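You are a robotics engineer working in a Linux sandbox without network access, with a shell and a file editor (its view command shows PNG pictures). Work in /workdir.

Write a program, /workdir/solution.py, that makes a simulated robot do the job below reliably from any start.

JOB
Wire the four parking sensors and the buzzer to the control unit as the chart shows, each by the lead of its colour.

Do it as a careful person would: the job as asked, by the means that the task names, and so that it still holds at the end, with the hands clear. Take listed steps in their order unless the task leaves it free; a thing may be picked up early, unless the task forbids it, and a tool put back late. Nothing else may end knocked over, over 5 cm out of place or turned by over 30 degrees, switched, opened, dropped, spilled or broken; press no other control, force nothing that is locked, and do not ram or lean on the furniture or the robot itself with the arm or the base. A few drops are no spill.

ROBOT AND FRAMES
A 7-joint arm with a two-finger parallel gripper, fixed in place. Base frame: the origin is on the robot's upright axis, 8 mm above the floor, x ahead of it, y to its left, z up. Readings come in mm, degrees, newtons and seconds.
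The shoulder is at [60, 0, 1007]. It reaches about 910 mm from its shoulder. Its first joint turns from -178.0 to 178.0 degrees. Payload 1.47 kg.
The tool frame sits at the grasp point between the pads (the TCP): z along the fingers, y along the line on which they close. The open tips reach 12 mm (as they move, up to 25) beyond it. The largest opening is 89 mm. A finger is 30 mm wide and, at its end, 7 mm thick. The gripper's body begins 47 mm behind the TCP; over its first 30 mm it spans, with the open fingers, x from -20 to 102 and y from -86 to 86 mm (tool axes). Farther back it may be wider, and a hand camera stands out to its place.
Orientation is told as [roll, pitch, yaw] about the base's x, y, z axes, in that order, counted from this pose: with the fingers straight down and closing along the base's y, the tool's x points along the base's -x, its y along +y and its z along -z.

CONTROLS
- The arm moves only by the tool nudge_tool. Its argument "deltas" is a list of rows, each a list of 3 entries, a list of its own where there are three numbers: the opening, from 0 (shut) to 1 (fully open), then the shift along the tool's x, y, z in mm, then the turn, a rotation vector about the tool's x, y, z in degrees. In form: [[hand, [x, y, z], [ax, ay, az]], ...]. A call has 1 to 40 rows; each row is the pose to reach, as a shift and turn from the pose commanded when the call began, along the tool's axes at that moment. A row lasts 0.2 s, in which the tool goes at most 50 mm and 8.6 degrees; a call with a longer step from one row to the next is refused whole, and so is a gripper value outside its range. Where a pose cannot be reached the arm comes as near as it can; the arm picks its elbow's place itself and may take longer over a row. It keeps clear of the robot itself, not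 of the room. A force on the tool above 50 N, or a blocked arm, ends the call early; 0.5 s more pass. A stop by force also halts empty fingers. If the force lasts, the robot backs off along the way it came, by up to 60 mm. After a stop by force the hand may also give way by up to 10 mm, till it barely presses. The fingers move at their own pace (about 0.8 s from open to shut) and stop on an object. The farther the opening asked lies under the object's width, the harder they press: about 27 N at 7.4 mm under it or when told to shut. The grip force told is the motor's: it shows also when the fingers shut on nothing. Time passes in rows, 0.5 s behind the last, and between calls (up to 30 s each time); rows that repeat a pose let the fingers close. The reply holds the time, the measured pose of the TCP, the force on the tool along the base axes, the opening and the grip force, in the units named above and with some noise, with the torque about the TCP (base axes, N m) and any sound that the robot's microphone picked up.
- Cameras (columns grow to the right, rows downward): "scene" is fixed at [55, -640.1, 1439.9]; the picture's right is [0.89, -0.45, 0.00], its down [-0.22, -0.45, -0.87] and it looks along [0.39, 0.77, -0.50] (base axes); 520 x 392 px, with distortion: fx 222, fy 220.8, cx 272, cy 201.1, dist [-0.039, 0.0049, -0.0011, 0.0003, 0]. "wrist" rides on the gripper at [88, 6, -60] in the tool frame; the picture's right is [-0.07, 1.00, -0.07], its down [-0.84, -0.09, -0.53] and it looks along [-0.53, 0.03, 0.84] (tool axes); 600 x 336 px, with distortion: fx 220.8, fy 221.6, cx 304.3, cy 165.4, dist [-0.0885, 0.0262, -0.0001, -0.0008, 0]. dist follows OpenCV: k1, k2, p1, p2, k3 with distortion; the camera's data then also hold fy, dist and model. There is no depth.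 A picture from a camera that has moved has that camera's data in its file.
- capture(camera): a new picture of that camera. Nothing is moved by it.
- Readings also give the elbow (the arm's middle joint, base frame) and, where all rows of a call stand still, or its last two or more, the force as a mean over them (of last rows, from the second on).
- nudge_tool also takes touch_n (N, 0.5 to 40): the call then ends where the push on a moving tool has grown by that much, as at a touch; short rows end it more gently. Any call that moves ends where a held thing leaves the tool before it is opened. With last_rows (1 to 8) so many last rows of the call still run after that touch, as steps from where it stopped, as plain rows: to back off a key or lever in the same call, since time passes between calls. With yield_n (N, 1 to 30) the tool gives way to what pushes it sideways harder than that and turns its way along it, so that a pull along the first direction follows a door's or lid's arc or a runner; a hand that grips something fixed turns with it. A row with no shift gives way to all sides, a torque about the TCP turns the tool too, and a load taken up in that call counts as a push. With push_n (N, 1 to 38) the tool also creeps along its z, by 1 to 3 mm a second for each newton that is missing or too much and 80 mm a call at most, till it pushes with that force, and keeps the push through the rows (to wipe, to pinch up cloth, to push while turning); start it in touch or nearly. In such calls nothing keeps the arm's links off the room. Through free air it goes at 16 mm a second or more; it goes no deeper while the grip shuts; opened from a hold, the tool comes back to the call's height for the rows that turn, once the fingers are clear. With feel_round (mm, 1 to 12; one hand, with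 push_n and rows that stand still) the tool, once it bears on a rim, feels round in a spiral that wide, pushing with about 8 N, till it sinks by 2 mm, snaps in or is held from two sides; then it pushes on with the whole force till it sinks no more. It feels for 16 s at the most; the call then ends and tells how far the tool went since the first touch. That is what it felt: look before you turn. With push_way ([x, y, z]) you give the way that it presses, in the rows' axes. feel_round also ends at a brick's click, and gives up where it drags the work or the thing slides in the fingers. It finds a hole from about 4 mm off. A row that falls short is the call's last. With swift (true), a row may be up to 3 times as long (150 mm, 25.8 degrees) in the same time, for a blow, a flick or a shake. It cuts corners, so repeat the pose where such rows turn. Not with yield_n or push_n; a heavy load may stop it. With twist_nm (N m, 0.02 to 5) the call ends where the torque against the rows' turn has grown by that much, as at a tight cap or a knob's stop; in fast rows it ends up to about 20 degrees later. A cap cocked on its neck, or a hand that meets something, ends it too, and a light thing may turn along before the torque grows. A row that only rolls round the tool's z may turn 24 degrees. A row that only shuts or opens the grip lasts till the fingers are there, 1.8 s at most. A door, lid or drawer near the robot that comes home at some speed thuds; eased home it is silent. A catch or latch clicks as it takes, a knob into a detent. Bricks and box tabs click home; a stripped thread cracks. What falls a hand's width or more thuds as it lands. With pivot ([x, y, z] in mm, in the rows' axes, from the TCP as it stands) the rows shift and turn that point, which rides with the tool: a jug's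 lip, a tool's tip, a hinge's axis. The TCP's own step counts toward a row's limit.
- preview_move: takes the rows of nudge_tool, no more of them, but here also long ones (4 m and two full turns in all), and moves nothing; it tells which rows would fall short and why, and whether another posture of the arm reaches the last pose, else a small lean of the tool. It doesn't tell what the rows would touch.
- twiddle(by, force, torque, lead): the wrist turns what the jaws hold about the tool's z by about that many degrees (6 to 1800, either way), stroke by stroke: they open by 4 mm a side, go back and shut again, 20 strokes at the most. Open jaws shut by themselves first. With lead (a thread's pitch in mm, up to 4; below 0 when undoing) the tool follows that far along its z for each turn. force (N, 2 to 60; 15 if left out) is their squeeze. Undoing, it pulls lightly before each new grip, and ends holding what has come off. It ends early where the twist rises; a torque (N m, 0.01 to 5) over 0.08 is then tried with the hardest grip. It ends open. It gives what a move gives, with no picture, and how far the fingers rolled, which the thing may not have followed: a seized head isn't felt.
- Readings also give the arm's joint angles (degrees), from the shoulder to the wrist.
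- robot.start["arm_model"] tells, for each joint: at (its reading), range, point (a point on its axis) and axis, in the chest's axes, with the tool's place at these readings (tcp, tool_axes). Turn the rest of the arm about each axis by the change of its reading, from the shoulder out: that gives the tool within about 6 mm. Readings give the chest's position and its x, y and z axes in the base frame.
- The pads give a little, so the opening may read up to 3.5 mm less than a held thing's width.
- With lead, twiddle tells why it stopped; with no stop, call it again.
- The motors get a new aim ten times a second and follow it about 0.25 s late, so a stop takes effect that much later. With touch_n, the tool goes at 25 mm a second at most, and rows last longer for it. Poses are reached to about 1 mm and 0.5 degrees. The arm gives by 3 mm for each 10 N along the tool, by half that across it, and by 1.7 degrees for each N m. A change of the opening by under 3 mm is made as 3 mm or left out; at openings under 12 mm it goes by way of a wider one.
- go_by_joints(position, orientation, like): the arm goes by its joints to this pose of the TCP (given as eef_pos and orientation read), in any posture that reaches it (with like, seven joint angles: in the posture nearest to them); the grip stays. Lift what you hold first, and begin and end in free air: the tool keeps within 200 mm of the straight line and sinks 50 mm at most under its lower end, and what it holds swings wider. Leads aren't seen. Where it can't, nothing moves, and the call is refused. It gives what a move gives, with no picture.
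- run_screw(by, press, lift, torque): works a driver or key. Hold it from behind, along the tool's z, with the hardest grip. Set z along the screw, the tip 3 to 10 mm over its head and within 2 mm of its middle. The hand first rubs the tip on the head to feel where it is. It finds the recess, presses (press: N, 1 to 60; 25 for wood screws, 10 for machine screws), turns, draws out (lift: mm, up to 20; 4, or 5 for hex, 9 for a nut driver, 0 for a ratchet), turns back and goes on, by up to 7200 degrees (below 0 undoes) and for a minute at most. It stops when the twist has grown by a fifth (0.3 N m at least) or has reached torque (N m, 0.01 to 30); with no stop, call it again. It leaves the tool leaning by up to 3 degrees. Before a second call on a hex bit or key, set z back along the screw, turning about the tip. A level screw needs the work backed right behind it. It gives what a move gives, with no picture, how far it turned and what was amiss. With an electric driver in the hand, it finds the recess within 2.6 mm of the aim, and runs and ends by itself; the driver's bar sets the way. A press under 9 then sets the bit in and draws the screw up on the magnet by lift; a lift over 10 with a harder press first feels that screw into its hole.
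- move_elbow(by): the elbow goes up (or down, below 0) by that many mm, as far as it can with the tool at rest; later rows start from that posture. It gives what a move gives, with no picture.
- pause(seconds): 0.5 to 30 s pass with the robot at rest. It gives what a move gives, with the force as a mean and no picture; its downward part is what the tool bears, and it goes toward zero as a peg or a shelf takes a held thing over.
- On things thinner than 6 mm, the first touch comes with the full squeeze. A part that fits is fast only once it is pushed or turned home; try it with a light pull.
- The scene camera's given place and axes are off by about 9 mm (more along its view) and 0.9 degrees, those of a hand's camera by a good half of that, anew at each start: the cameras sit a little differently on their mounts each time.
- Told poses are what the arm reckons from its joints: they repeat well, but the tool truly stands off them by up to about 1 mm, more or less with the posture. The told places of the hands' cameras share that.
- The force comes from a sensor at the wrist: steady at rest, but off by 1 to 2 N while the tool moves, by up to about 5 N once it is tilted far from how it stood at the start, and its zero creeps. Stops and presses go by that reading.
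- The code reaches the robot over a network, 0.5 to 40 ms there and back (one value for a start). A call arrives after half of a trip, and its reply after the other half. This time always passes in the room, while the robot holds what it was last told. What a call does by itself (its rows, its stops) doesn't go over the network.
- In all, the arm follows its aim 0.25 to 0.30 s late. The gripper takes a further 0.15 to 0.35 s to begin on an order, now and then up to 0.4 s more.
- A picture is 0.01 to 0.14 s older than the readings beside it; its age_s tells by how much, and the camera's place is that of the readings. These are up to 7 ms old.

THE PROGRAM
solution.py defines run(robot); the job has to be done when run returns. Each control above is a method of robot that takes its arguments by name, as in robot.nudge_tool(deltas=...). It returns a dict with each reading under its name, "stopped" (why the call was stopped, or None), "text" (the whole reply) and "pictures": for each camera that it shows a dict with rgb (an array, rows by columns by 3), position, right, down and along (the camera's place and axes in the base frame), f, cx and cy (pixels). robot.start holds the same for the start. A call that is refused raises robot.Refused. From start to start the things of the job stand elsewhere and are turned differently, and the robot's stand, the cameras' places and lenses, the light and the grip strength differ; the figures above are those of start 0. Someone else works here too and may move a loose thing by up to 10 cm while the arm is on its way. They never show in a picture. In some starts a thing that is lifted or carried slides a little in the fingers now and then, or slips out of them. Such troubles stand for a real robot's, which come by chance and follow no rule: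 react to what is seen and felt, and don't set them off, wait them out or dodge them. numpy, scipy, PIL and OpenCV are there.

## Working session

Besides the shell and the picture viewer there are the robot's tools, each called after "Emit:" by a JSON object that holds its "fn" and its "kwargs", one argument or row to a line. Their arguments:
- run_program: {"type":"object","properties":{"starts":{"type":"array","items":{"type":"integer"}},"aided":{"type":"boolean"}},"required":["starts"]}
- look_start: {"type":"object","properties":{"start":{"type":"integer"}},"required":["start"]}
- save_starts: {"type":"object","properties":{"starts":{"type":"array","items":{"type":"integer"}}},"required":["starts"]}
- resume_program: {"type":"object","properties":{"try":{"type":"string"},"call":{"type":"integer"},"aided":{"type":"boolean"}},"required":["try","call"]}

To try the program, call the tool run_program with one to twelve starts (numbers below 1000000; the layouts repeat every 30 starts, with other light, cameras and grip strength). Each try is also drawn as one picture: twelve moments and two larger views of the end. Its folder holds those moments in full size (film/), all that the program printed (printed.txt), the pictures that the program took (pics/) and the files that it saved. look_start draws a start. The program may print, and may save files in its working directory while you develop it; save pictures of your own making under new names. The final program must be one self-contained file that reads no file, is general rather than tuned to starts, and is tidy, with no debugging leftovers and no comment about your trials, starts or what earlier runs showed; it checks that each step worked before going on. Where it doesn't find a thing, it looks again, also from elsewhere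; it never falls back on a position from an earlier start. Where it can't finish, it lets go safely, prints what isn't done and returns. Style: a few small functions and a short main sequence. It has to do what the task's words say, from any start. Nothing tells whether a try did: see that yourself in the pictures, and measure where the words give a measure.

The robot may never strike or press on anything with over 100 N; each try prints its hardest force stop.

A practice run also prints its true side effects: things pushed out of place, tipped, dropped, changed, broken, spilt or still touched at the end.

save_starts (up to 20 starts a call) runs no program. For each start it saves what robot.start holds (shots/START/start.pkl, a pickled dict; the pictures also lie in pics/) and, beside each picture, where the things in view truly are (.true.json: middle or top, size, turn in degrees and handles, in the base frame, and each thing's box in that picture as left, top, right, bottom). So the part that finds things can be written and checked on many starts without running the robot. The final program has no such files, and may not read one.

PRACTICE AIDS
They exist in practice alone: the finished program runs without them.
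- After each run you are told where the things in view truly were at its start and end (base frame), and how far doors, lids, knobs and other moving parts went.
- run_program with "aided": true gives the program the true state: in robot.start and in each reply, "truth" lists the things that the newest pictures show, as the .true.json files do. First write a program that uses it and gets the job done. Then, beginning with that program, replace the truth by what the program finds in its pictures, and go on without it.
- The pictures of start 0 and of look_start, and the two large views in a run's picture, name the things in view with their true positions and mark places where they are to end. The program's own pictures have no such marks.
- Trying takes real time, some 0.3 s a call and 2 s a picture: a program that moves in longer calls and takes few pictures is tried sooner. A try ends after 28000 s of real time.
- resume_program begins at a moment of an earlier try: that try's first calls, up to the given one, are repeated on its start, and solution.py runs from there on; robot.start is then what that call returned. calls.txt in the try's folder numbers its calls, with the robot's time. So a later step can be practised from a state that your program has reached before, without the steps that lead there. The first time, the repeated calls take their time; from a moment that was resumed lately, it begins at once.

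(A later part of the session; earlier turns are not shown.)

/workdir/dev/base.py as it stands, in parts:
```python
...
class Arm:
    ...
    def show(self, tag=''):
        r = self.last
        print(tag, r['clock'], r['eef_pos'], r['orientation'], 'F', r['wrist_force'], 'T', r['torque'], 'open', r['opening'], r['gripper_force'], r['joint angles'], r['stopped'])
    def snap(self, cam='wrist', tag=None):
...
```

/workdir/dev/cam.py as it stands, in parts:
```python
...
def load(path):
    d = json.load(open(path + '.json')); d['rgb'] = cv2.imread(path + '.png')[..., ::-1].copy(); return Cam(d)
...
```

View /workdir/v/a.png

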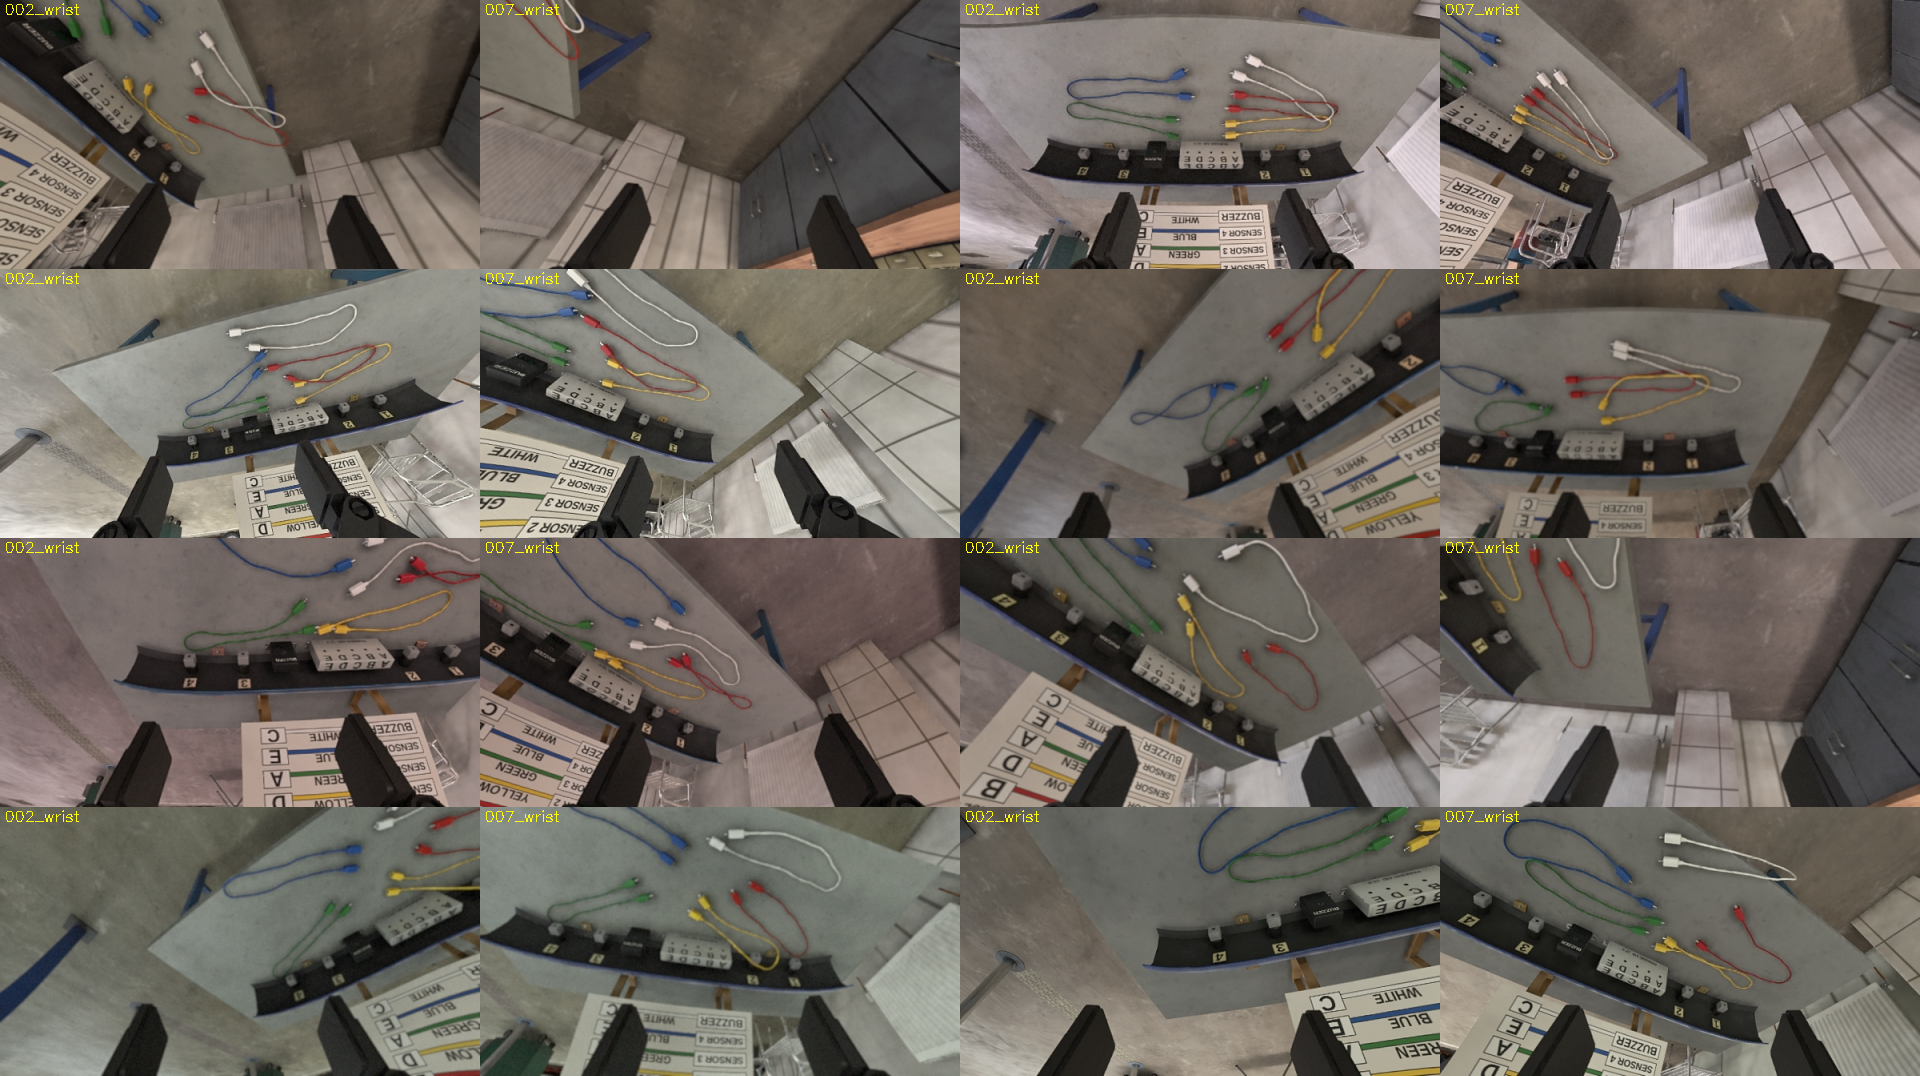

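```bash
cd /workdir; mkdir -p parts
cat > build.sh <<'EOF'
#!/bin/bash
cd /workdir
cat parts/*.py > dev/sol.py
cat dev/sol.py "$@" > solution.py
python3 -m py_compile solution.py
EOF
chmod +x build.sh
cat > parts/00_head.py <<'EOF'
"""Wire the four parking sensors and the buzzer to the control unit as the chart shows.

Lengths are in mm, angles in degrees, forces in N. Once the bumper is found, all places are in
its frame: the origin lies on the table under socket C, x points into the sockets, z up.
"""
import itertools
from typing import NamedTuple

import cv2
import numpy as np
from scipy import ndimage
from scipy.optimize import least_squares, linear_sum_assignment
from scipy.spatial.transform import Rotation

# The bumper: nominal places of its sockets along the row. They are measured before use.
SOCKET_Y = {"sensor 1": 275, "sensor 2": 155, "A": 64, "B": 32, "C": 0, "D": -32, "E": -64,
            "buzzer": -155, "sensor 3": -245, "sensor 4": -365}
SOCKET_Z = 45.0
BENCH_HEIGHT = 740.0

# The hand, in tool axes.
TIP = 25.0
FINGER_HALF_WIDTH = 15.0
FULL_OPENING = 89.0

X, Y, Z = np.eye(3)
FINGERS_DOWN = np.diag([-1.0, 1.0, -1.0])


class Trouble(Exception):
    """A step did not work."""


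# ---------------------------------------------------------------- geometry

def turn(order, angles):
    return Rotation.from_euler(order, angles, degrees=True).as_matrix()


def wrap(angle):
    return (angle + 180.0) % 360.0 - 180.0


def heading(vector):
    return np.degrees(np.arctan2(vector[..., 1], vector[..., 0]))


def grid(xs, ys, zs):
    """All points with these coordinates; a coordinate given as one number adds no dimension."""
    points = np.stack(np.meshgrid(xs, ys, zs, indexing="ij"), -1).astype(float)
    return points.reshape([len(c) for c in (xs, ys, zs) if np.ndim(c)] + [3])


def cloud(xs, ys, zs):
    return grid(xs, ys, zs).reshape(-1, 3)


class Pose(NamedTuple):
    """A place and a facing direction (yaw), raised by tilt and then rolled about the level facing."""
    p: np.ndarray
    yaw: float
    tilt: float = 0.0
    roll: float = 0.0

    @property
    def axes(self):
        return turn("yxz", [-self.tilt, self.roll, self.yaw])

    def at(self, local):
        return self.p + np.asarray(local, float) @ self.axes.T

    def local(self, points):
        return (points - self.p) @ self.axes

    def moved(self, shift):
        return self._replace(p=self.p + shift)

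    def placing(self, local, point):
        """The same orientation, moved so that the local point lies at the given point."""
        return self.moved(point - self.at(local))


EOF
cat > parts/10_view.py <<'EOF'
# ---------------------------------------------------------------- pictures

class View:
    """A picture of the hand camera, placed in a frame and corrected for the error of its mount."""

    def __init__(self, picture, frame, mount):
        self.picture = picture
        axes = frame.axes.T @ np.array([picture[k] for k in ("right", "down", "along")], float).T
        self.p = frame.local(np.array(picture["position"], float)) + axes @ mount[:3]
        self.axes = axes @ turn("xyz", mount[3:])
        self.rgb = picture["rgb"]

    def project(self, points):
        """Columns and rows of the points; far outside the picture for those not in view."""
        q = (points - self.p) @ self.axes
        depth = np.maximum(q[..., 2], 1.0)
        x, y = q[..., 0] / depth, q[..., 1] / depth
        k1, k2, p1, p2, k3 = self.picture["dist"]
        r2 = np.minimum(x * x + y * y, 3.5)
        gain = 1 + r2 * (k1 + r2 * (k2 + r2 * k3))
        u = x * gain + 2 * p1 * x * y + p2 * (r2 + 2 * x * x)
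        v = y * gain + 2 * p2 * x * y + p1 * (r2 + 2 * y * y)
        pixels = np.stack([u * self.picture["f"] + self.picture["cx"],
                           v * self.picture["fy"] + self.picture["cy"]], -1)
        return np.where(((q[..., 2] > 1) & (r2 < 3.5))[..., None], pixels, -1000.0)

    def sample(self, image, points, outside=np.nan):
        """What a one-channel image of this view holds at the points."""
        pixels = self.project(points)
        return ndimage.map_coordinates(image, [pixels[..., 1], pixels[..., 0]], order=1, cval=outside)

    def brightness(self, points):
        return self.sample(self.rgb.mean(axis=2, dtype=np.float32), points)


EOF
cat > parts/30_bumper.py <<'EOF'
# ---------------------------------------------------------------- the bumper and its sockets

def bumper_pattern():
    """Points on the bumper's light parts (unit, sensors, labels) and on the black between them."""
    sensors = [y for name, y in SOCKET_Y.items() if name.startswith("sensor")]
    light = np.vstack([cloud(0, [-74, -48, -16, 16, 48, 74], 52), cloud(6, sensors, 52),
                       cloud(45, np.add.outer(sensors, [-9, 9]).ravel(), 86)])
    dark = np.vstack([cloud(0, [-168, -142], 52), cloud(45, [-410, -305, 215, 320], [52, 86]),
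                      cloud(45, [-335, -275, 185, 245], 86), cloud(45, range(-360, 300, 90), 116)])
    return np.vstack([light, dark]), np.r_[np.ones(len(light)), np.zeros(len(dark))]


def correlation(values, pattern):
    """Correlation of each row of values with the pattern; it shrinks as more values are missing."""
    seen = ~np.isnan(values)
    count = np.maximum(seen.sum(-1, keepdims=True), 1)
    values = np.nan_to_num(values)
    a = (values - values.sum(-1, keepdims=True) / count) * seen
    b = (pattern - (pattern * seen).sum(-1, keepdims=True) / count) * seen
    spread = ((a * a).sum(-1) + 0.04 * len(pattern)) * pattern.var() * len(pattern)
    return (a * b).sum(-1) / np.sqrt(spread)


def match_bumper(view, shoulder):
    """How well the bumper's pattern fits this view at best, and where."""
    points, pattern = bumper_pattern()
    cell, half = 4, 1400
    span = np.arange(-half, half, cell)
    heights, layer = np.unique(points[:, 2], return_inverse=True)
    maps = np.log(view.brightness(grid(span, span, BENCH_HEIGHT + heights)) + 8)
    centres = cloud(span[::2], span[::2], BENCH_HEIGHT)[np.isfinite(maps[::2, ::2, 0]).ravel()]
    centres = centres[np.abs(np.linalg.norm((centres - shoulder)[:, :2], axis=1) - 620) < 240]
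    best = (0.0, None)
    for yaw in np.arange(-180, 180, 2.0):
        near = centres[np.abs(wrap(heading(centres - shoulder) - yaw)) < 60]
        if len(near):
            cells = np.rint((near[:, None] + points @ turn("z", yaw).T + half) / cell).astype(int)
            scores = correlation(maps[cells[..., 0], cells[..., 1], layer], pattern)
            if scores.max() > best[0]:
                best = (scores.max(), Pose(near[scores.argmax()], yaw))
    return best


EOF
./build.sh; cat > dev/util.py <<'EOF'
import json, pickle, glob, time, cv2, numpy as np
def pic(path):
    path = path[:-4] if path.endswith('.png') else path
    d = json.load(open(path + '.json')); d['rgb'] = cv2.imread(path + '.png')[..., ::-1].copy(); return d
def sheet(out, ims, cols):
    h = max(i.shape[0] for i in ims); w = max(i.shape[1] for i in ims)
    ims = [cv2.copyMakeBorder(i if i.ndim == 3 else cv2.cvtColor(i, cv2.COLOR_GRAY2BGR), 0, h - i.shape[0] + 2, 0, w - i.shape[1] + 2, 0) for i in ims]
    while len(ims) % cols: ims.append(np.zeros_like(ims[0]))
    cv2.imwrite(out, np.vstack([np.hstack(ims[i:i + cols]) for i in range(0, len(ims), cols)]))
EOF
cat > dev/t4.py <<'EOF'
from util import *
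from sol import *
base=Pose(np.zeros(3),0.); sh=np.array([60,0,1007.])
for s in range(10):
    out=[]
    for f in sorted(glob.glob(f'/workdir/runs/007_start{s}/pics/*wrist.png')):
        t=time.time(); sc,p=match_bumper(View(pic(f),base,np.zeros(6)),sh)
        out.append('%.2f (%d %d %d)'%(sc,p.p[0],p.p[1],p.yaw))
    print(s,*out,'%.1fs'%(time.time()-t))
EOF
cd dev; python3 t4.py
```

```text
0 0.72 (664 176 -6) 0.63 (624 184 -16) 0.74 (664 176 -6) 0.49 (120 736 136) 0.6s
1 0.60 (384 -584 -88) 0.74 (280 -616 -92) 0.72 (264 -592 -94) 0.47 (608 648 82) 0.6s
2 0.84 (464 528 38) 0.93 (464 520 40) 0.64 (480 536 34) 0.69 (440 520 36) 0.6s
3 0.67 (672 -64 -2) 0.74 (664 -56 -2) 0.50 (528 -416 12) 0.65 (616 -168 -18) 0.6s
4 0.66 (520 488 50) 0.84 (512 480 52) 0.41 (680 -592 12) 0.90 (520 488 50) 0.6s
5 0.78 (568 376 4) 0.75 (568 376 4) 0.57 (264 -808 -54) 0.78 (584 376 4) 0.6s
6 0.66 (632 -224 -42) 0.79 (616 -224 -40) 0.72 (624 -224 -42) 0.50 (784 192 -32) 0.5s
7 0.68 (528 352 40) 0.75 (528 352 40) 0.43 (584 -576 -44) 0.80 (520 360 38) 0.6s
8 0.56 (616 272 -16) 0.64 (616 280 -6) 0.45 (584 -384 18) 0.91 (624 272 -6) 0.5s
9 0.61 (640 -256 -44) 0.67 (640 -272 -38) 0.87 (632 -264 -40) 0.43 (-48 832 114) 0.5s
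```

```bash
cd /workdir; cat > parts/20_arm.py <<'EOF'
# ---------------------------------------------------------------- the arm

def over(value, limit):
    return np.maximum(value - limit, 0.0)


def between(start, goal, step):
    """Poses from start to goal, no farther apart than a row may go."""
    swing = np.subtract(goal[1:], start[1:])
    count = int(max(np.linalg.norm(goal.p - start.p) / step, np.abs(swing).sum() / 7.5)) + 1
    return [Pose(start.p + (goal.p - start.p) * part, *(start[1:] + swing * part))
            for part in np.arange(1, count + 1) / count]


class Arm:
    """The robot. A hand pose faces away from the hand camera, with the fingers along its -z."""

    def __init__(self, robot):
        self.robot = robot
        self.state = robot.start
        self.frame = Pose(np.zeros(3), 0.0)
        self.mount = np.zeros(6)
        self.opening = FULL_OPENING
        self.camera = self.pose.local(np.array(robot.start["pictures"]["wrist"]["position"]))

    @property
    def pose(self):
        axes = self.frame.axes.T @ turn("xyz", self.state["orientation"])
        pitch, roll, yaw = Rotation.from_matrix(axes).as_euler("yxz", degrees=True)
        return Pose(self.frame.local(np.array(self.state["eef_pos"])), yaw, -pitch, roll)

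    @property
    def force(self):
        return np.array(self.state.get("mean force", self.state["wrist_force"])) @ self.frame.axes

    @property
    def shoulder(self):
        start = self.robot.start
        return self.frame.local(np.add(start["chest position"], start["arm_model"]["point"][0]))

    def posture(self, pose):
        """With the elbow upright: the stretch of the arm and the angles of the three wrist joints."""
        axes = pose.axes
        up = axes[:, 2]
        flange = pose.p + HAND_LENGTH * up - self.shoulder
        side = flange
        for _ in range(6):
            wrist = flange - WRIST_OFFSET * side / np.linalg.norm(side)
            stretch = np.linalg.norm(wrist)
            corner = (FOREARM ** 2 + stretch ** 2 - UPPER_ARM ** 2) / (2 * FOREARM * stretch)
            dip = np.arccos(min(corner, 1.0)) + FOREARM_DIP - np.arcsin(wrist[2] / stretch)
            ahead = wrist[:2] / np.linalg.norm(wrist[:2])
            forearm = np.r_[ahead * np.cos(dip), -np.sin(dip)]
            side = forearm - (forearm @ up) * up
        hinge = np.cross(up, forearm)
        twist = np.arccos(np.clip(hinge @ [-ahead[1], ahead[0], 0] / np.linalg.norm(hinge), -1, 1))
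        return stretch, np.degrees(twist), np.degrees(np.arccos(-forearm @ up)), heading(-side @ axes)

    def strain(self, pose):
        """Zero for an easy pose; about 10 at a joint's end or where the wrist is straight."""
        stretch, twist, bend, spin = self.posture(pose)
        return sum(np.square([over(stretch, 590) / 16, over(260, stretch) / 25, over(twist, 70) / 15,
                              over(24, bend) / 6, over(abs(spin), 152) / 7]))

    def follow(self, poses, **limits):
        """Go through the poses; False if a force stopped the arm."""
        for first in range(0, len(poses), 40):
            here, part = self.pose, poses[first:first + 40]
            tool = here.axes @ FINGERS_DOWN
            rows = [[self.opening / FULL_OPENING, ((pose.p - here.p) @ tool).tolist(),
                     Rotation.from_matrix(tool.T @ pose.axes @ FINGERS_DOWN).as_rotvec(degrees=True).tolist()]
                    for pose in part]
            self.state = self.robot.nudge_tool(deltas=rows, **limits)
            if self.state["stopped"]:
                return False
            if np.linalg.norm(self.pose.p - part[-1].p) > 12 or np.abs(self.pose.axes - part[-1].axes).max() > 0.06:
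                raise Trouble("the arm falls short of a pose")
        return True

    def move(self, *goals, step=36.0, **limits):
        """Go in straight lines through the goals. The first turn is the short one."""
        start = self.pose
        path = [start._replace(yaw=goals[0].yaw + wrap(start.yaw - goals[0].yaw)), *goals]
        poses = [pose for a, b in zip(path, path[1:]) for pose in between(a, b, step)]
        return self.follow(poses + poses[-1:], **limits)

    def unwound(self, goal, start=None):
        """The goal with the yaw that takes the last joint there from start without passing its end."""
        spin = self.state["joint angles"][6] if start is None else self.posture(start)[3]
        start = start or self.pose
        swing = wrap(heading(goal.p - self.shoulder) - heading(start.p - self.shoulder))
        yaw = start.yaw + swing + spin - self.posture(goal)[3]
        return goal._replace(yaw=yaw + wrap(goal.yaw - yaw))

    def travel(self, goal, height=TRAVEL_HEIGHT):
        """Go to a pose with the empty hand: up, across with the hand upright if it turns far, and down."""
        start, goal = self.pose, self.unwound(goal)
        vias = [pose.moved(over(height, pose.p[2]) * Z) for pose in (start, goal)]
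        if abs(goal.yaw - start.yaw) > 45:
            vias = [Pose(pose.p, pose.yaw) for pose in vias]
        if not self.move(*vias, goal):
            raise Trouble("the arm was stopped on its way: " + self.state["stopped"])

    def look(self):
        return View(self.robot.capture(camera="wrist")["pictures"]["wrist"], self.frame, self.mount)

    def look_at(self, target, eye, yaws=range(0, 360, 15)):
        """Take a picture of the target with the camera at eye, in the easiest pose for it."""
        way = np.subtract(target, eye) / np.linalg.norm(np.subtract(target, eye))
        options = []
        for yaw, slant in itertools.product(yaws, (14, 22, 30)):
            ahead, left, up = way @ turn("z", yaw)
            pose = Pose(np.zeros(3), yaw, np.degrees(np.arcsin(ahead)) - slant, np.degrees(np.arctan2(left, -up)))
            pose = pose.placing(self.camera, eye)
            spin = abs(self.posture(pose)[3] - self.state["joint angles"][6])
            options.append((self.strain(pose) + intrusion(pose, self.opening) + spin / 150 + abs(slant - 22) / 16
                            + abs(pose.roll) / 40, pose))
        self.travel(min(options, key=lambda option: option[0])[1])
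        return self.look()


def intrusion(pose, opening):
    """How far the hand at this pose reaches into the room kept for table, bumper and chart."""
    side = opening / 2
    points = pose.at(np.vstack([
        cloud([-15, 15], [-side - 8, side + 8], -TIP), cloud([-15, 15], [-side - 15, side + 15], 5),
        cloud([-15, 15], [-side - 42, side + 42], 45), cloud([-25, 25], [-60, 60], 75),
        cloud([-108, -75], [-18, 18], [44, 80]), cloud(56, [-25, 25], [92, 130]),
        cloud([-45, 45], [-45, 45], [130, 200, 280])]))
    limit = np.interp(points[:, 2], [84, 88, 140, 144, 450], [-2, 8, 8, 40, 110])
    return max(over(points[:, 0], limit).max(), over(0, points[:, 2]).max())


EOF
python3 - <<'EOF'
p='/workdir/parts/00_head.py'; s=open(p).read()
s=s.replace('''FULL_OPENING = 89.0
''','''FULL_OPENING = 89.0
TRAVEL_HEIGHT = 150.0

# The arm's links.
UPPER_ARM, FOREARM, FOREARM_DIP = 297.7, 351.2, np.radians(12.75)
WRIST_OFFSET, HAND_LENGTH = 76.0, 246.7
''')
open(p,'w').write(s)
EOF
cat > dev/h_survey.py <<'EOF'

def run(robot):
    arm = Arm(robot); log = []; out = open('log.txt', 'w')
    cap = robot.capture
    def look():
        r = robot.capture(camera='wrist')
        log.append(dict(pic=r['pictures']['wrist'], truth=r.get('truth'), frame=(arm.frame.p, arm.frame.yaw), state={k: v for k, v in arm.state.items() if k not in ('truth', 'pictures')}, tag=tag))
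        p = arm.pose
        print(tag, p.p.round(), np.round(p[1:]), 'pred', np.round(arm.posture(p)), round(arm.strain(p), 1), arm.state['joint angles'], file=out, flush=True)
        return View(r['pictures']['wrist'], arm.frame, arm.mount)
    arm.look = look
    az0 = heading(arm.pose.p - arm.shoulder); side = np.sign(arm.state['joint angles'][6])
    best = (0, None); tag = 'sweep'
    for d in (0, -50 * np.sign(az0), 50 * np.sign(az0)):
        p = Pose(arm.shoulder * [1, 1, 0], az0 + d).at([370, 0, 1100])
        arm.move(Pose(p, az0 + d + 18 * side, 8))
        m = match_bumper(arm.look(), arm.shoulder)
        best = max(best, m, key=lambda m: m[0])
        if best[0] > 0.75: break
    arm.frame = best[1]; tag = 'front'
    v = arm.look_at([0, -45, 45], [-250, -45, 420], range(-30, 31, 10))
    arm.frame = Pose(np.zeros(3), 0.)
    m = match_bumper(View(v.picture, arm.frame, arm.mount), arm.shoulder)
    arm.frame = m[1]
    print(round(best[0], 2), round(m[0], 2), arm.shoulder.round())
    def go(t, target, eye, yaws=range(0, 360, 15)):
        nonlocal tag
        tag = t
        try: arm.look_at(target, eye, yaws)
        except (Trouble, robot.Refused) as e: print(t, eye, e); print(t, e, arm.state['text'], file=out)
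    go('chart', [150, -40, 270], [-200, -40, 480], range(-40, 41, 10))
    go('sock', [0, 0, 45], [-170, 0, 190], range(-40, 41, 10))
    go('sock', [0, 215, 45], [-160, 190, 170], range(-40, 41, 10))
    go('sock', [0, 0, 45], [-140, 110, 170], range(-70, -39, 10))
    go('sock', [0, 90, 45], [-130, 90, 190], range(-130, -89, 10))
    go('chart', [150, -40, 270], [-170, -40, 480], range(140, 221, 10))
    go('over', [-150, 0, 0], [-150, 0, 430], range(160, 201, 10))
    plugs = [arm.frame.local(np.array(t['centre'])) for t in log[-1]['truth'] if 'plug' in t['name']]
    near = sorted(plugs, key=lambda p: sorted(np.linalg.norm(np.array(plugs) - p, axis=1))[1])[0]
    white = [arm.frame.local(np.array(t['centre'])) for t in log[-1]['truth'] if 'white plug' in t['name']]
    for c in [near] + white[:1]:
        c = c * [1, 1, 0]
        for e in ([20, 70, 200], [20, -70, 200], [-85, 0, 200]):
            go('scan', c, c + e)
    go('sock', [0, -90, 45], [-130, -90, 190], range(90, 131, 10))
    go('sock', [0, 0, 45], [-140, -110, 170], range(40, 71, 10))
    go('sock', [0, -305, 45], [-160, -280, 170], range(-40, 41, 10))
    pickle.dump(log, open('log.pkl', 'wb'))
EOF
./build.sh dev/h_survey.py
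```

```text
(no output)
```

Emit:
{"fn": "run_program", "kwargs": {
  "starts": [0,29,1],
  "aided": true
}}

```text
start 0: the program crashed; ended at 36 s after 25 calls; force stops 0; side effects: none; picture: runs/008_start0/film.png
truly, at the start (base frame, mm): red lead middle [485.0, 432.0, 734.0]; red plug middle [530.0, 276.0, 739.0], turned 125.0 degrees; red plug middle [566.0, 298.0, 739.0], turned 156.0 degrees; yellow lead middle [606.0, 330.0, 734.0]; yellow plug middle [540.0, 181.0, 739.0], turned 67.0 degrees; green lead middle [584.0, -155.0, 734.0]; green plug middle [547.0, 18.0, 739.0], turned -90.0 degrees; green plug middle [595.0, -31.0, 739.0], turned -135.0 degrees; blue lead middle [465.0, -96.0, 734.0]; blue plug middle [435.0, 34.0, 739.0], turned -39.0 degrees; blue plug middle [479.0, 76.0, 739.0], turned -60.0 degrees; white lead middle [533.0, 273.0, 737.0]; white plug middle [427.0, 160.0, 739.0], turned -149.0 degrees; white plug middle [458.0, 132.0, 739.0], turned 52.0 degrees
truly, at the end (base frame, mm): yellow plug middle [582.0, 182.0, 739.0], turned 131.0 degrees; green lead middle [584.0, -155.0, 734.0]; green plug middle [547.0, 18.0, 739.0], turned -90.0 degrees; green plug middle [595.0, -31.0, 739.0], turned -135.0 degrees; blue lead middle [465.0, -96.0, 734.0]
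0.74 0.65 [-565. -240.  267.]
sock [-140, 110, 170] the arm falls short of a pose
sock [-130, 90, 190] the arm falls short of a pose
chart [-170, -40, 480] the arm falls short of a pose
over [-150, 0, 430] the arm falls short of a pose
scan [ -60.07777845 -118.04400921  200.        ] the arm falls short of a pose
scan [ -60.07777845 -258.04400921  200.        ] the arm falls short of a pose
scan [-165.07777845 -188.04400921  200.        ] the arm falls short of a pose
sock [-130, -90, 190] the arm falls short of a pose
sock [-140, -110, 170] the arm falls short of a pose
Traceback (most recent call last):
  File "solution.py", line 346, in run
    pickle.dump(log, open('log.pkl', 'wb'))
    ^^^^^^
NameError: name 'pickle' is not defined. Did you forget to import 'pickle'?

start 29: the program crashed; ended at 82 s after 39 calls; force stops 0; side effects: none; picture: runs/008_start29/film.png
truly, at the start (base frame, mm): red lead middle [339.0, 500.0, 746.0]; red plug middle [273.0, 374.0, 751.0], turned -145.0 degrees; red plug middle [344.0, 341.0, 751.0], turned -99.0 degrees; yellow lead middle [330.0, 382.0, 745.0]; yellow plug middle [378.0, 230.0, 750.0], turned 43.0 degrees; yellow plug middle [416.0, 248.0, 750.0], turned 85.0 degrees; green lead middle [421.0, -16.0, 745.0]; green plug middle [418.0, 162.0, 750.0], turned 52.0 degrees; green plug middle [448.0, 112.0, 750.0], turned -140.0 degrees; blue lead middle [332.0, 20.0, 745.0]; blue plug middle [318.0, 199.0, 750.0], turned 120.0 degrees; blue plug middle [358.0, 144.0, 750.0], turned -140.0 degrees; white lead middle [188.0, 393.0, 744.0]; white plug middle [264.0, 252.0, 750.0], turned -152.0 degrees; white plug middle [298.0, 277.0, 750.0], turned -147.0 degrees
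truly, at the end (base frame, mm): red lead middle [339.0, 500.0, 746.0]; red plug middle [273.0, 374.0, 751.0], turned -145.0 degrees; red plug middle [344.0, 341.0, 751.0], turned -99.0 degrees; yellow lead middle [330.0, 382.0, 745.0]; yellow plug middle [378.0, 230.0, 750.0], turned 43.0 degrees; yellow plug middle [416.0, 248.0, 750.0], turned 85.0 degrees; green lead middle [421.0, -16.0, 745.0]; green plug middle [418.0, 162.0, 750.0], turned 52.0 degrees; green plug middle [448.0, 112.0, 750.0], turned -140.0 degrees; blue lead middle [332.0, 20.0, 745.0]; blue plug middle [318.0, 199.0, 750.0], turned 120.0 degrees; blue plug middle [358.0, 144.0, 750.0], turned -140.0 degrees; white lead middle [188.0, 393.0, 744.0]; white plug middle [264.0, 252.0, 750.0], turned -152.0 degrees; white plug middle [298.0, 277.0, 750.0], turned -147.0 degrees
0.72 0.62 [-440. -229.  267.]
sock [-130, -90, 190] the arm falls short of a pose
Traceback (most recent call last):
  File "solution.py", line 346, in run
    pickle.dump(log, open('log.pkl', 'wb'))
    ^^^^^^
NameError: name 'pickle' is not defined. Did you forget to import 'pickle'?

start 1: the program crashed; ended at 108 s after 43 calls; force stops 0; side effects: none; picture: runs/008_start1/film.png
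truly, at the start (base frame, mm): red lead middle [541.0, -366.0, 733.0]; red plug middle [389.0, -431.0, 738.0], turned 111.0 degrees; red plug middle [454.0, -499.0, 738.0], turned -108.0 degrees; yellow lead middle [453.0, -588.0, 735.0]; yellow plug middle [329.0, -551.0, 739.0], turned 124.0 degrees; yellow plug middle [295.0, -592.0, 738.0], turned -146.0 degrees; green lead middle [25.0, -504.0, 737.0]; green plug middle [179.0, -533.0, 738.0], turned -121.0 degrees; green plug middle [151.0, -602.0, 738.0], turned -140.0 degrees; blue lead middle [56.0, -482.0, 736.0]; blue plug middle [205.0, -425.0, 738.0], turned 133.0 degrees; blue plug middle [216.0, -465.0, 738.0], turned 137.0 degrees; white lead middle [460.0, -338.0, 735.0]; white plug middle [336.0, -405.0, 739.0], turned 174.0 degrees; white plug middle [294.0, -352.0, 738.0], turned 119.0 degrees
truly, at the end (base frame, mm): red lead middle [541.0, -366.0, 733.0]; red plug middle [389.0, -431.0, 738.0], turned 111.0 degrees; red plug middle [454.0, -499.0, 738.0], turned -108.0 degrees; yellow lead middle [453.0, -588.0, 735.0]; yellow plug middle [329.0, -551.0, 739.0], turned 124.0 degrees; yellow plug middle [295.0, -592.0, 738.0], turned -146.0 degrees; green lead middle [25.0, -504.0, 737.0]; green plug middle [179.0, -533.0, 738.0], turned -121.0 degrees; green plug middle [151.0, -602.0, 738.0], turned -140.0 degrees; blue lead middle [56.0, -482.0, 736.0]; blue plug middle [205.0, -425.0, 738.0], turned 133.0 degrees; blue plug middle [216.0, -465.0, 738.0], turned 137.0 degrees; white lead middle [460.0, -338.0, 735.0]; white plug middle [336.0, -405.0, 739.0], turned 174.0 degrees; white plug middle [294.0, -352.0, 738.0], turned 119.0 degrees
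0.72 0.65 [-584. -244.  267.]
sock [-130, -90, 190] the arm falls short of a pose
Traceback (most recent call last):
  File "solution.py", line 346, in run
    pickle.dump(log, open('log.pkl', 'wb'))
    ^^^^^^
NameError: name 'pickle' is not defined. Did you forget to import 'pickle'?
```

```bash
cd /workdir; cat runs/008*/log.txt
```

```text
sweep [ 219.  333. 1100.] [47.  8.  0.] pred [ 419.    3.   77. -160.] 1.3 [68.6, -27.1, -1.9, 122.9, -3.7, 76.8, -159.1]
sweep [ 418.   92. 1100.] [-4.  8.  0.] pred [ 419.    3.   77. -160.] 1.2 [45.1, -29.7, -21.7, 122.4, -14.6, 78.7, -148.6]
sweep [ -94.  336. 1100.] [96.  8.  0.] pred [ 420.    3.   77. -160.] 1.3 [138.4, -28.4, -16.6, 122.5, -11.6, 78.1, -151.5]
front [-150.  -49.  379.] [ 0. 12.  0.] pred [ 489.    5.   74. -153.] 0.0 [102.6, -30.0, -62.5, 103.5, -34.9, 83.4, -130.8]
chart [-94. -45. 486.] [-0. 37. -0.] pred [ 490.   21.   59. -145.] 0.0 [95.7, -29.4, -49.0, 102.2, -51.7, 74.8, -126.4]
sock [-63.  -5. 177.] [ 0. 27.  0.] pred [ 402.   29.   25. -129.] 0.0 [133.8, -22.3, -105.9, 123.3, -59.6, 38.7, -109.5]
sock [-53. 204. 163.] [10. 30. -2.] pred [ 520.   33.   34. -121.] 0.0 [175.5, -48.3, -116.6, 92.6, -78.1, 59.6, -102.7]
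sock the arm falls short of a pose clock: 26.5
eef_pos: [601.0, 405.0, 903.3]
orientation: [0.1, -12.7, 5.9]
wrist_force: [0.1, 0.7, 0.4]
torque: [-0.1, 0.02, -0.02]
opening: 88.9
gripper_force: 0.1
joint angles: [175.1, -74.4, -88.7, 75.7, -86.6, 89.7, -114.7]
elbow: [345.1, 27.9, 1087.2]
out of reach, approached as far as the arm can: row 4 (row 4: joint 1 at its end (1 is at the shoulder); short by 2.0 mm and 6.0 degrees)
joints allow a turn about the tool's z of: [290.0, -60.0]
chest position: [-0.1, -0.0, 1006.8]
chest axes: [[1.0, -0.0001, 0.0], [0.0001, 1.0, 0.0], [0.0, 0.0, 1.0]]
sock the arm falls short of a pose clock: 27.3
eef_pos: [601.0, 405.3, 903.4]
orientation: [0.0, -12.7, 5.9]
wrist_force: [0.2, 0.6, 0.2]
torque: [-0.1, 0.04, -0.02]
opening: 88.9
gripper_force: 0.0
joint angles: [175.2, -74.3, -88.8, 75.6, -86.6, 89.7, -114.8]
elbow: [345.0, 29.0, 1087.1]
out of reach, approached as far as the arm can: row 1 (row 1: joint 1 at its end (1 is at the shoulder); short by 0.0 mm and 6.0 degrees)
joints allow a turn about the tool's z of: [290.0, -60.0]
chest position: [-0.1, -0.0, 1006.8]
chest axes: [[1.0, 0.0, 0.0], [0.0, 1.0, 0.0], [0.0, 0.0, 1.0]]
chart the arm falls short of a pose clock: 28.1
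eef_pos: [601.5, 403.5, 903.7]
orientation: [-0.2, -12.0, 6.0]
wrist_force: [-0.2, 0.3, -0.1]
torque: [-0.04, -0.03, -0.01]
opening: 88.9
gripper_force: 0.0
joint angles: [175.6, -74.3, -88.7, 74.7, -86.1, 90.3, -115.4]
elbow: [345.0, 31.0, 1086.9]
out of reach, approached as far as the arm can: row 1 (row 1: joint 1 at its end (1 is at the shoulder); short by 1.0 mm and 6.0 degrees)
joints allow a turn about the tool's z of: [290.0, -60.0]
chest position: [-0.1, -0.0, 1006.8]
chest axes: [[1.0, 0.0, 0.0], [0.0, 1.0, 0.0], [0.0, 0.0, 1.0]]
over the arm falls short of a pose clock: 28.8
eef_pos: [601.6, 402.5, 903.8]
orientation: [-0.2, -12.0, 6.0]
wrist_force: [0.1, 0.3, 0.1]
torque: [-0.05, 0.03, -0.01]
opening: 88.9
gripper_force: 0.1
joint angles: [175.3, -74.3, -88.7, 74.9, -86.1, 90.3, -115.4]
elbow: [345.1, 28.9, 1086.8]
out of reach, approached as far as the arm can: row 1 (row 1: joint 1 at its end (1 is at the shoulder); short by 1.0 mm and 6.0 degrees)
joints allow a turn about the tool's z of: [290.0, -60.0]
chest position: [-0.1, -0.0, 1006.8]
chest axes: [[1.0, 0.0, 0.0], [0.0, 1.0, 0.0], [0.0, 0.0, 1.0]]
scan the arm falls short of a pose clock: 29.6
eef_pos: [602.7, 401.7, 903.8]
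orientation: [0.1, -11.6, 5.4]
wrist_force: [-0.3, 0.6, -0.2]
torque: [-0.09, -0.05, -0.01]
opening: 88.9
gripper_force: 0.1
joint angles: [175.5, -74.4, -88.6, 74.3, -85.8, 90.4, -115.3]
elbow: [344.9, 30.0, 1087.0]
out of reach, approached as far as the arm can: row 1 (row 1: joint 1 at its end (1 is at the shoulder); short by 1.0 mm and 6.0 degrees)
joints allow a turn about the tool's z of: [290.0, -60.0]
chest position: [-0.1, -0.0, 1006.8]
chest axes: [[1.0, 0.0, 0.0], [0.0, 1.0, 0.0], [0.0, 0.0, 1.0]]
scan the arm falls short of a pose clock: 30.4
eef_pos: [602.8, 400.5, 904.6]
orientation: [0.4, -11.2, 5.3]
wrist_force: [0.1, 0.7, 0.2]
torque: [-0.1, 0.03, -0.01]
opening: 88.9
gripper_force: 0.1
joint angles: [175.3, -74.5, -88.4, 74.2, -85.4, 90.5, -115.5]
elbow: [345.1, 29.1, 1087.1]
out of reach, approached as far as the arm can: row 1 (row 1: joint 1 at its end (1 is at the shoulder); short by 1.0 mm and 5.0 degrees)
joints allow a turn about the tool's z of: [290.0, -60.0]
chest position: [-0.1, -0.0, 1006.8]
chest axes: [[1.0, 0.0, 0.0], [0.0, 1.0, 0.0], [0.0, 0.0, 1.0]]
scan the arm falls short of a pose clock: 31.2
eef_pos: [603.1, 399.4, 904.1]
orientation: [0.4, -11.2, 5.4]
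wrist_force: [0.0, 0.6, 0.3]
torque: [-0.09, 0.0, -0.02]
opening: 88.9
gripper_force: 0.0
joint angles: [175.0, -74.5, -88.4, 74.4, -85.4, 90.4, -115.6]
elbow: [344.9, 28.0, 1086.8]
out of reach, approached as far as the arm can: row 1 (row 1: joint 1 at its end (1 is at the shoulder); short by 1.0 mm and 5.0 degrees)
joints allow a turn about the tool's z of: [290.0, -60.0]
chest position: [-0.1, -0.0, 1006.8]
chest axes: [[1.0, 0.0, 0.0], [0.0, 1.0, 0.0], [0.0, 0.0, 1.0]]
sock the arm falls short of a pose clock: 31.9
eef_pos: [603.9, 399.2, 904.0]
orientation: [0.7, -10.7, 4.8]
wrist_force: [0.2, 0.4, 0.3]
torque: [-0.07, 0.04, -0.01]
opening: 88.9
gripper_force: 0.0
joint angles: [175.2, -74.6, -88.4, 73.8, -85.1, 90.6, -115.5]
elbow: [346.0, 28.9, 1086.1]
out of reach, approached as far as the arm can: row 1 (row 1: joint 1 at its end (1 is at the shoulder); short by 1.0 mm and 5.0 degrees)
joints allow a turn about the tool's z of: [290.0, -60.0]
chest position: [-0.1, -0.0, 1006.8]
chest axes: [[1.0, 0.0, 0.0], [0.0, 1.0, 0.0], [0.0, 0.0, 1.0]]
sock the arm falls short of a pose clock: 32.7
eef_pos: [604.3, 397.6, 905.4]
orientation: [0.2, -10.5, 4.9]
wrist_force: [-0.6, 0.5, 0.3]
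torque: [-0.07, -0.07, -0.02]
opening: 88.9
gripper_force: 0.1
joint angles: [175.5, -74.4, -88.5, 73.2, -84.8, 91.1, -115.8]
elbow: [345.1, 30.0, 1087.0]
out of reach, approached as far as the arm can: row 1 (row 1: joint 1 at its end (1 is at the shoulder); short by 1.0 mm and 5.0 degrees)
joints allow a turn about the tool's z of: [290.0, -60.0]
chest position: [-0.1, -0.0, 1006.8]
chest axes: [[1.0, 0.0, 0.0], [0.0, 1.0, 0.0], [0.0, 0.0, 1.0]]
sock [ -56. -260.  150.] [ 20.  22. -32.] pred [ 356.   69.   20. -145.] 0.4 [96.9, -68.6, -81.3, 136.9, -107.2, 82.6, -142.8]
sweep [ 330. -252. 1099.] [-25.   8.   0.] pred [418.   3.  76. 160.] 1.2 [-57.4, -27.7, 9.5, 123.0, 7.9, 77.0, 155.1]
sweep [ 428.   45. 1101.] [25.  8. -0.] pred [420.   3.  77. 160.] 1.3 [-33.8, -31.9, 28.5, 121.8, 19.2, 80.4, 144.6]
sweep [  40. -370. 1100.] [-75.   8.  -0.] pred [420.   3.  77. 160.] 1.3 [-135.6, -32.2, 29.7, 121.8, 19.8, 80.6, 143.9]
front [-153.  -53.  379.] [-10.  11.   7.] pred [ 472.    1.   71. -154.] 0.1 [-90.6, -14.0, 17.2, 109.8, 6.1, 70.9, -158.0]
chart [-94. -35. 485.] [ 0. 37.  0.] pred [ 506.   20.   59. -145.] 0.0 [-91.3, -13.0, 26.0, 101.2, -11.0, 57.1, -151.0]
sock [-65.   4. 177.] [-0. 28. -0.] pred [ 423.   29.   26. -128.] 0.0 [-90.0, 11.7, 28.7, 120.9, -39.0, 29.3, -121.8]
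sock [-58. 213. 163.] [10. 30. -1.] pred [ 537.   32.   35. -123.] 0.0 [-67.0, 36.3, 28.0, 89.3, -52.6, 43.1, -112.6]
sock [-56.  45. 168.] [-40.  33.   3.] pred [501.  41.  52. -76.] 0.0 [-69.3, 24.6, 20.6, 101.3, -49.7, 57.4, -71.6]
sock [-74.  21. 134.] [-90. -14.  42.] pred [468.  42.   8. -28.] 6.7 [-21.1, 21.6, -48.2, 136.1, -32.9, -18.2, -30.4]
chart [-115.    6.  401.] [140. -61. -44.] pred [419.  79.  62. 153.] 0.4 [-60.9, -11.0, 16.7, 123.1, -76.1, 58.7, 152.8]
over [-207.   16.  342.] [160. -22.  -0.] pred [445.  21.  68.  70.] 0.0 [-45.1, -13.2, -1.2, 116.6, -21.6, 67.7, 70.7]
scan [-138.   -5.   98.] [ 75. -42.   0.] pred [574.  23.  94. 150.] 0.0 [-40.9, 44.3, -14.2, 79.4, -14.8, 91.7, 145.2]
scan [-166.  -88.  138.] [105.  -2.   0.] pred [390.   3.  48.  98.] 0.0 [-51.5, 2.8, -17.4, 129.5, -1.8, 48.2, 97.1]
scan [-249.  -59.  102.] [135. -38. -17.] pred [273.  71.  40. 154.] 0.1 [-47.8, -7.1, 0.9, 154.1, -71.2, 39.6, 154.2]
scan [-190.  126.  100.] [105. -40.  11.] pred [596.  24.  95. 130.] 0.2 [-39.4, 48.9, 5.7, 69.1, -27.5, 96.7, 132.0]
scan [-186.   43.  138.] [105.  -2.   0.] pred [435.   2.  51. 113.] 0.0 [-62.4, 10.8, 9.1, 119.2, -4.3, 51.2, 114.4]
scan [-277.   59.   99.] [150. -42. -12.] pred [333.  67.  46. 148.] 0.0 [-52.4, 4.8, 22.8, 141.6, -68.4, 47.8, 149.2]
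sock the arm falls short of a pose clock: 89.4
eef_pos: [292.2, -485.5, 889.0]
orientation: [0.0, -0.1, -25.6]
wrist_force: [0.1, 0.4, 0.3]
torque: [-0.06, 0.02, 0.0]
opening: 88.7
gripper_force: 0.0
joint angles: [-123.5, 87.4, 106.6, 101.7, -83.9, 105.6, -175.0]
elbow: [-59.1, -271.1, 1034.8]
out of reach, approached as far as the arm can: row 5 (row 5: joint 7 at its end (1 is at the shoulder); short by 2.0 mm and 3.0 degrees)
joints allow a turn about the tool's z of: [360.0, 0.0]
chest position: [0.0, 0.0, 1007.0]
chest axes: [[1.0, 0.0, 0.0], [0.0, 1.0, 0.0], [0.0, 0.0, 1.0]]
sock [-63. -40. 153.] [40. 25. -3.] pred [399.  17.  19. 145.] 0.7 [-115.3, 13.7, 45.6, 128.0, -8.4, 18.2, 164.2]
sock [ -68. -324.  140.] [-40.  13.  34.] pred [374.  63.  25. 157.] 0.4 [-26.8, 36.3, -85.2, 131.1, 89.5, 56.2, 147.6]
sweep [ 247.  319. 1100.] [41.  8. -0.] pred [ 420.    3.   77. -160.] 1.2 [65.3, -26.8, -3.0, 122.5, -4.4, 77.1, -158.2]
sweep [ 425.   62. 1099.] [-8.  8.  0.] pred [ 419.    3.   77. -160.] 1.3 [42.1, -29.8, -22.8, 122.4, -15.2, 78.8, -148.3]
sweep [ -64.  349. 1100.] [92.  8.  0.] pred [ 419.    3.   77. -160.] 1.3 [88.1, -28.6, 17.3, 122.7, 6.7, 77.0, -168.6]
front [-144.  -44.  377.] [ 0. 12.  0.] pred [ 416.    7.   77. -144.] 0.0 [52.7, -31.1, -8.6, 123.4, -12.2, 78.2, -139.5]
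chart [-84. -39. 486.] [-0. 37.  0.] pred [ 439.   25.   68. -136.] 0.0 [50.1, -33.8, -1.3, 118.2, -25.9, 68.1, -135.3]
sock [-55.   1. 177.] [-0. 28.  0.] pred [ 310.   36.   26. -116.] 0.0 [44.8, -11.9, -2.9, 146.4, -36.9, 26.6, -115.5]
sock [-47. 210. 162.] [10. 30. -1.] pred [ 448.   41.   33. -106.] 0.0 [53.2, 15.7, 8.0, 115.7, -43.7, 34.1, -104.5]
sock [-51.  36. 168.] [-40.  33.   3.] pred [395.  42.  53. -65.] 0.0 [43.0, 2.9, 12.0, 128.3, -43.0, 53.4, -64.3]
sock [-73.  13. 125.] [-90. -14.  42.] pred [327. 108.   9.  42.] 12.5 [2.2, -5.2, 35.6, 145.1, -136.1, 5.8, 70.0]
chart [-138.  -17.  371.] [170. -69. -15.] pred [265.  76.  66. 118.] 0.2 [12.3, -70.1, 44.2, 162.1, -14.2, 24.6, 76.2]
over [-213.   10.  335.] [170. -22.   0.] pred [360.  21.  75.  75.] 0.0 [29.3, -44.1, 27.5, 137.0, 1.2, 70.3, 53.7]
scan [-144.  -20.  120.] [-165.  -12.   17.] pred [293.  31.  43.  51.] 0.0 [20.6, -13.5, 32.2, 150.7, -21.2, 40.4, 43.2]
scan [-98. -26. 133.] [105.  -2.   0.] pred [345.   3.  47. 108.] 0.0 [12.7, -5.9, 26.7, 139.4, 1.1, 46.7, 105.7]
scan [-192.   11.  100.] [135. -30. -17.] pred [256.  56.  41. 154.] 0.1 [10.6, -23.6, 58.3, 160.4, -29.0, 28.4, 134.8]
scan [-213.   89.   91.] [105. -39.  10.] pred [469.  18.  82. 144.] 0.0 [27.5, 36.9, 53.1, 108.5, -38.3, 93.8, 161.8]
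scan [-208.   12.  132.] [105.  -2.   0.] pred [287.   2.  47. 124.] 0.0 [6.0, -25.5, 49.0, 150.2, 22.6, 50.8, 104.1]
scan [-191.   -7.  137.] [0. 1. 0.] pred [ 279.    1.   46. -138.] 0.0 [49.7, -19.4, 0.1, 152.6, -0.5, 46.1, -138.0]
sock the arm falls short of a pose clock: 72.7
eef_pos: [388.5, 253.3, 890.9]
orientation: [-0.1, -0.1, 88.3]
wrist_force: [-0.1, 0.2, -0.3]
torque: [-0.02, -0.02, 0.0]
opening: 88.7
gripper_force: 0.1
joint angles: [147.6, -105.1, -61.9, 127.7, -85.3, 121.2, -175.5]
elbow: [328.9, -115.9, 954.2]
out of reach, approached as far as the arm can: row 12 (row 12: joint 7 at its end (1 is at the shoulder); short by 3.0 mm and 2.0 degrees)
joints allow a turn about the tool's z of: [350.0, 0.0]
chest position: [0.1, 0.2, 1007.1]
chest axes: [[1.0, 0.0, 0.0], [0.0, 1.0, 0.0], [0.0, 0.0, 1.0]]
sock [-80. -16. 137.] [ 70.  14. -37.] pred [ 272.   82.   17. -148.] 1.9 [131.7, -92.0, -75.4, 157.4, -116.6, 101.5, -159.7]
sock [ -52. -262.  137.] [ 20.  14. -32.] pred [ 257.   62.   28. -149.] 0.0 [101.8, -90.9, -71.0, 155.7, -106.3, 111.5, -142.2]
```

```bash
cd /workdir
cat > dev/t5.py <<'EOF'
from util import *
from sol import *
base=Pose(np.zeros(3),0.); sh=np.array([60,0,1007.]); ims=[]
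for s in (0,1,29):
    fs=sorted(glob.glob(f'/workdir/runs/008_start{s}/pics/*wrist.png'))
    v=View(pic(fs[4]),base,np.zeros(6)); sc,p=match_bumper(v,sh)
    im=v.rgb[...,::-1].copy(); P,pat=bumper_pattern()
    for q,l in zip(v.project(p.at(P)),pat): cv2.circle(im,tuple(np.rint(q).astype(int)),1,(0,0,255) if l else (0,255,0),-1)
    ims+=[im,pic(fs[5])['rgb'][...,::-1].copy(),pic(fs[6])['rgb'][...,::-1].copy()]
sheet('/workdir/v/a.png',ims,3)
EOF
cd dev; python3 t5.py
```

```text
(no output)
```

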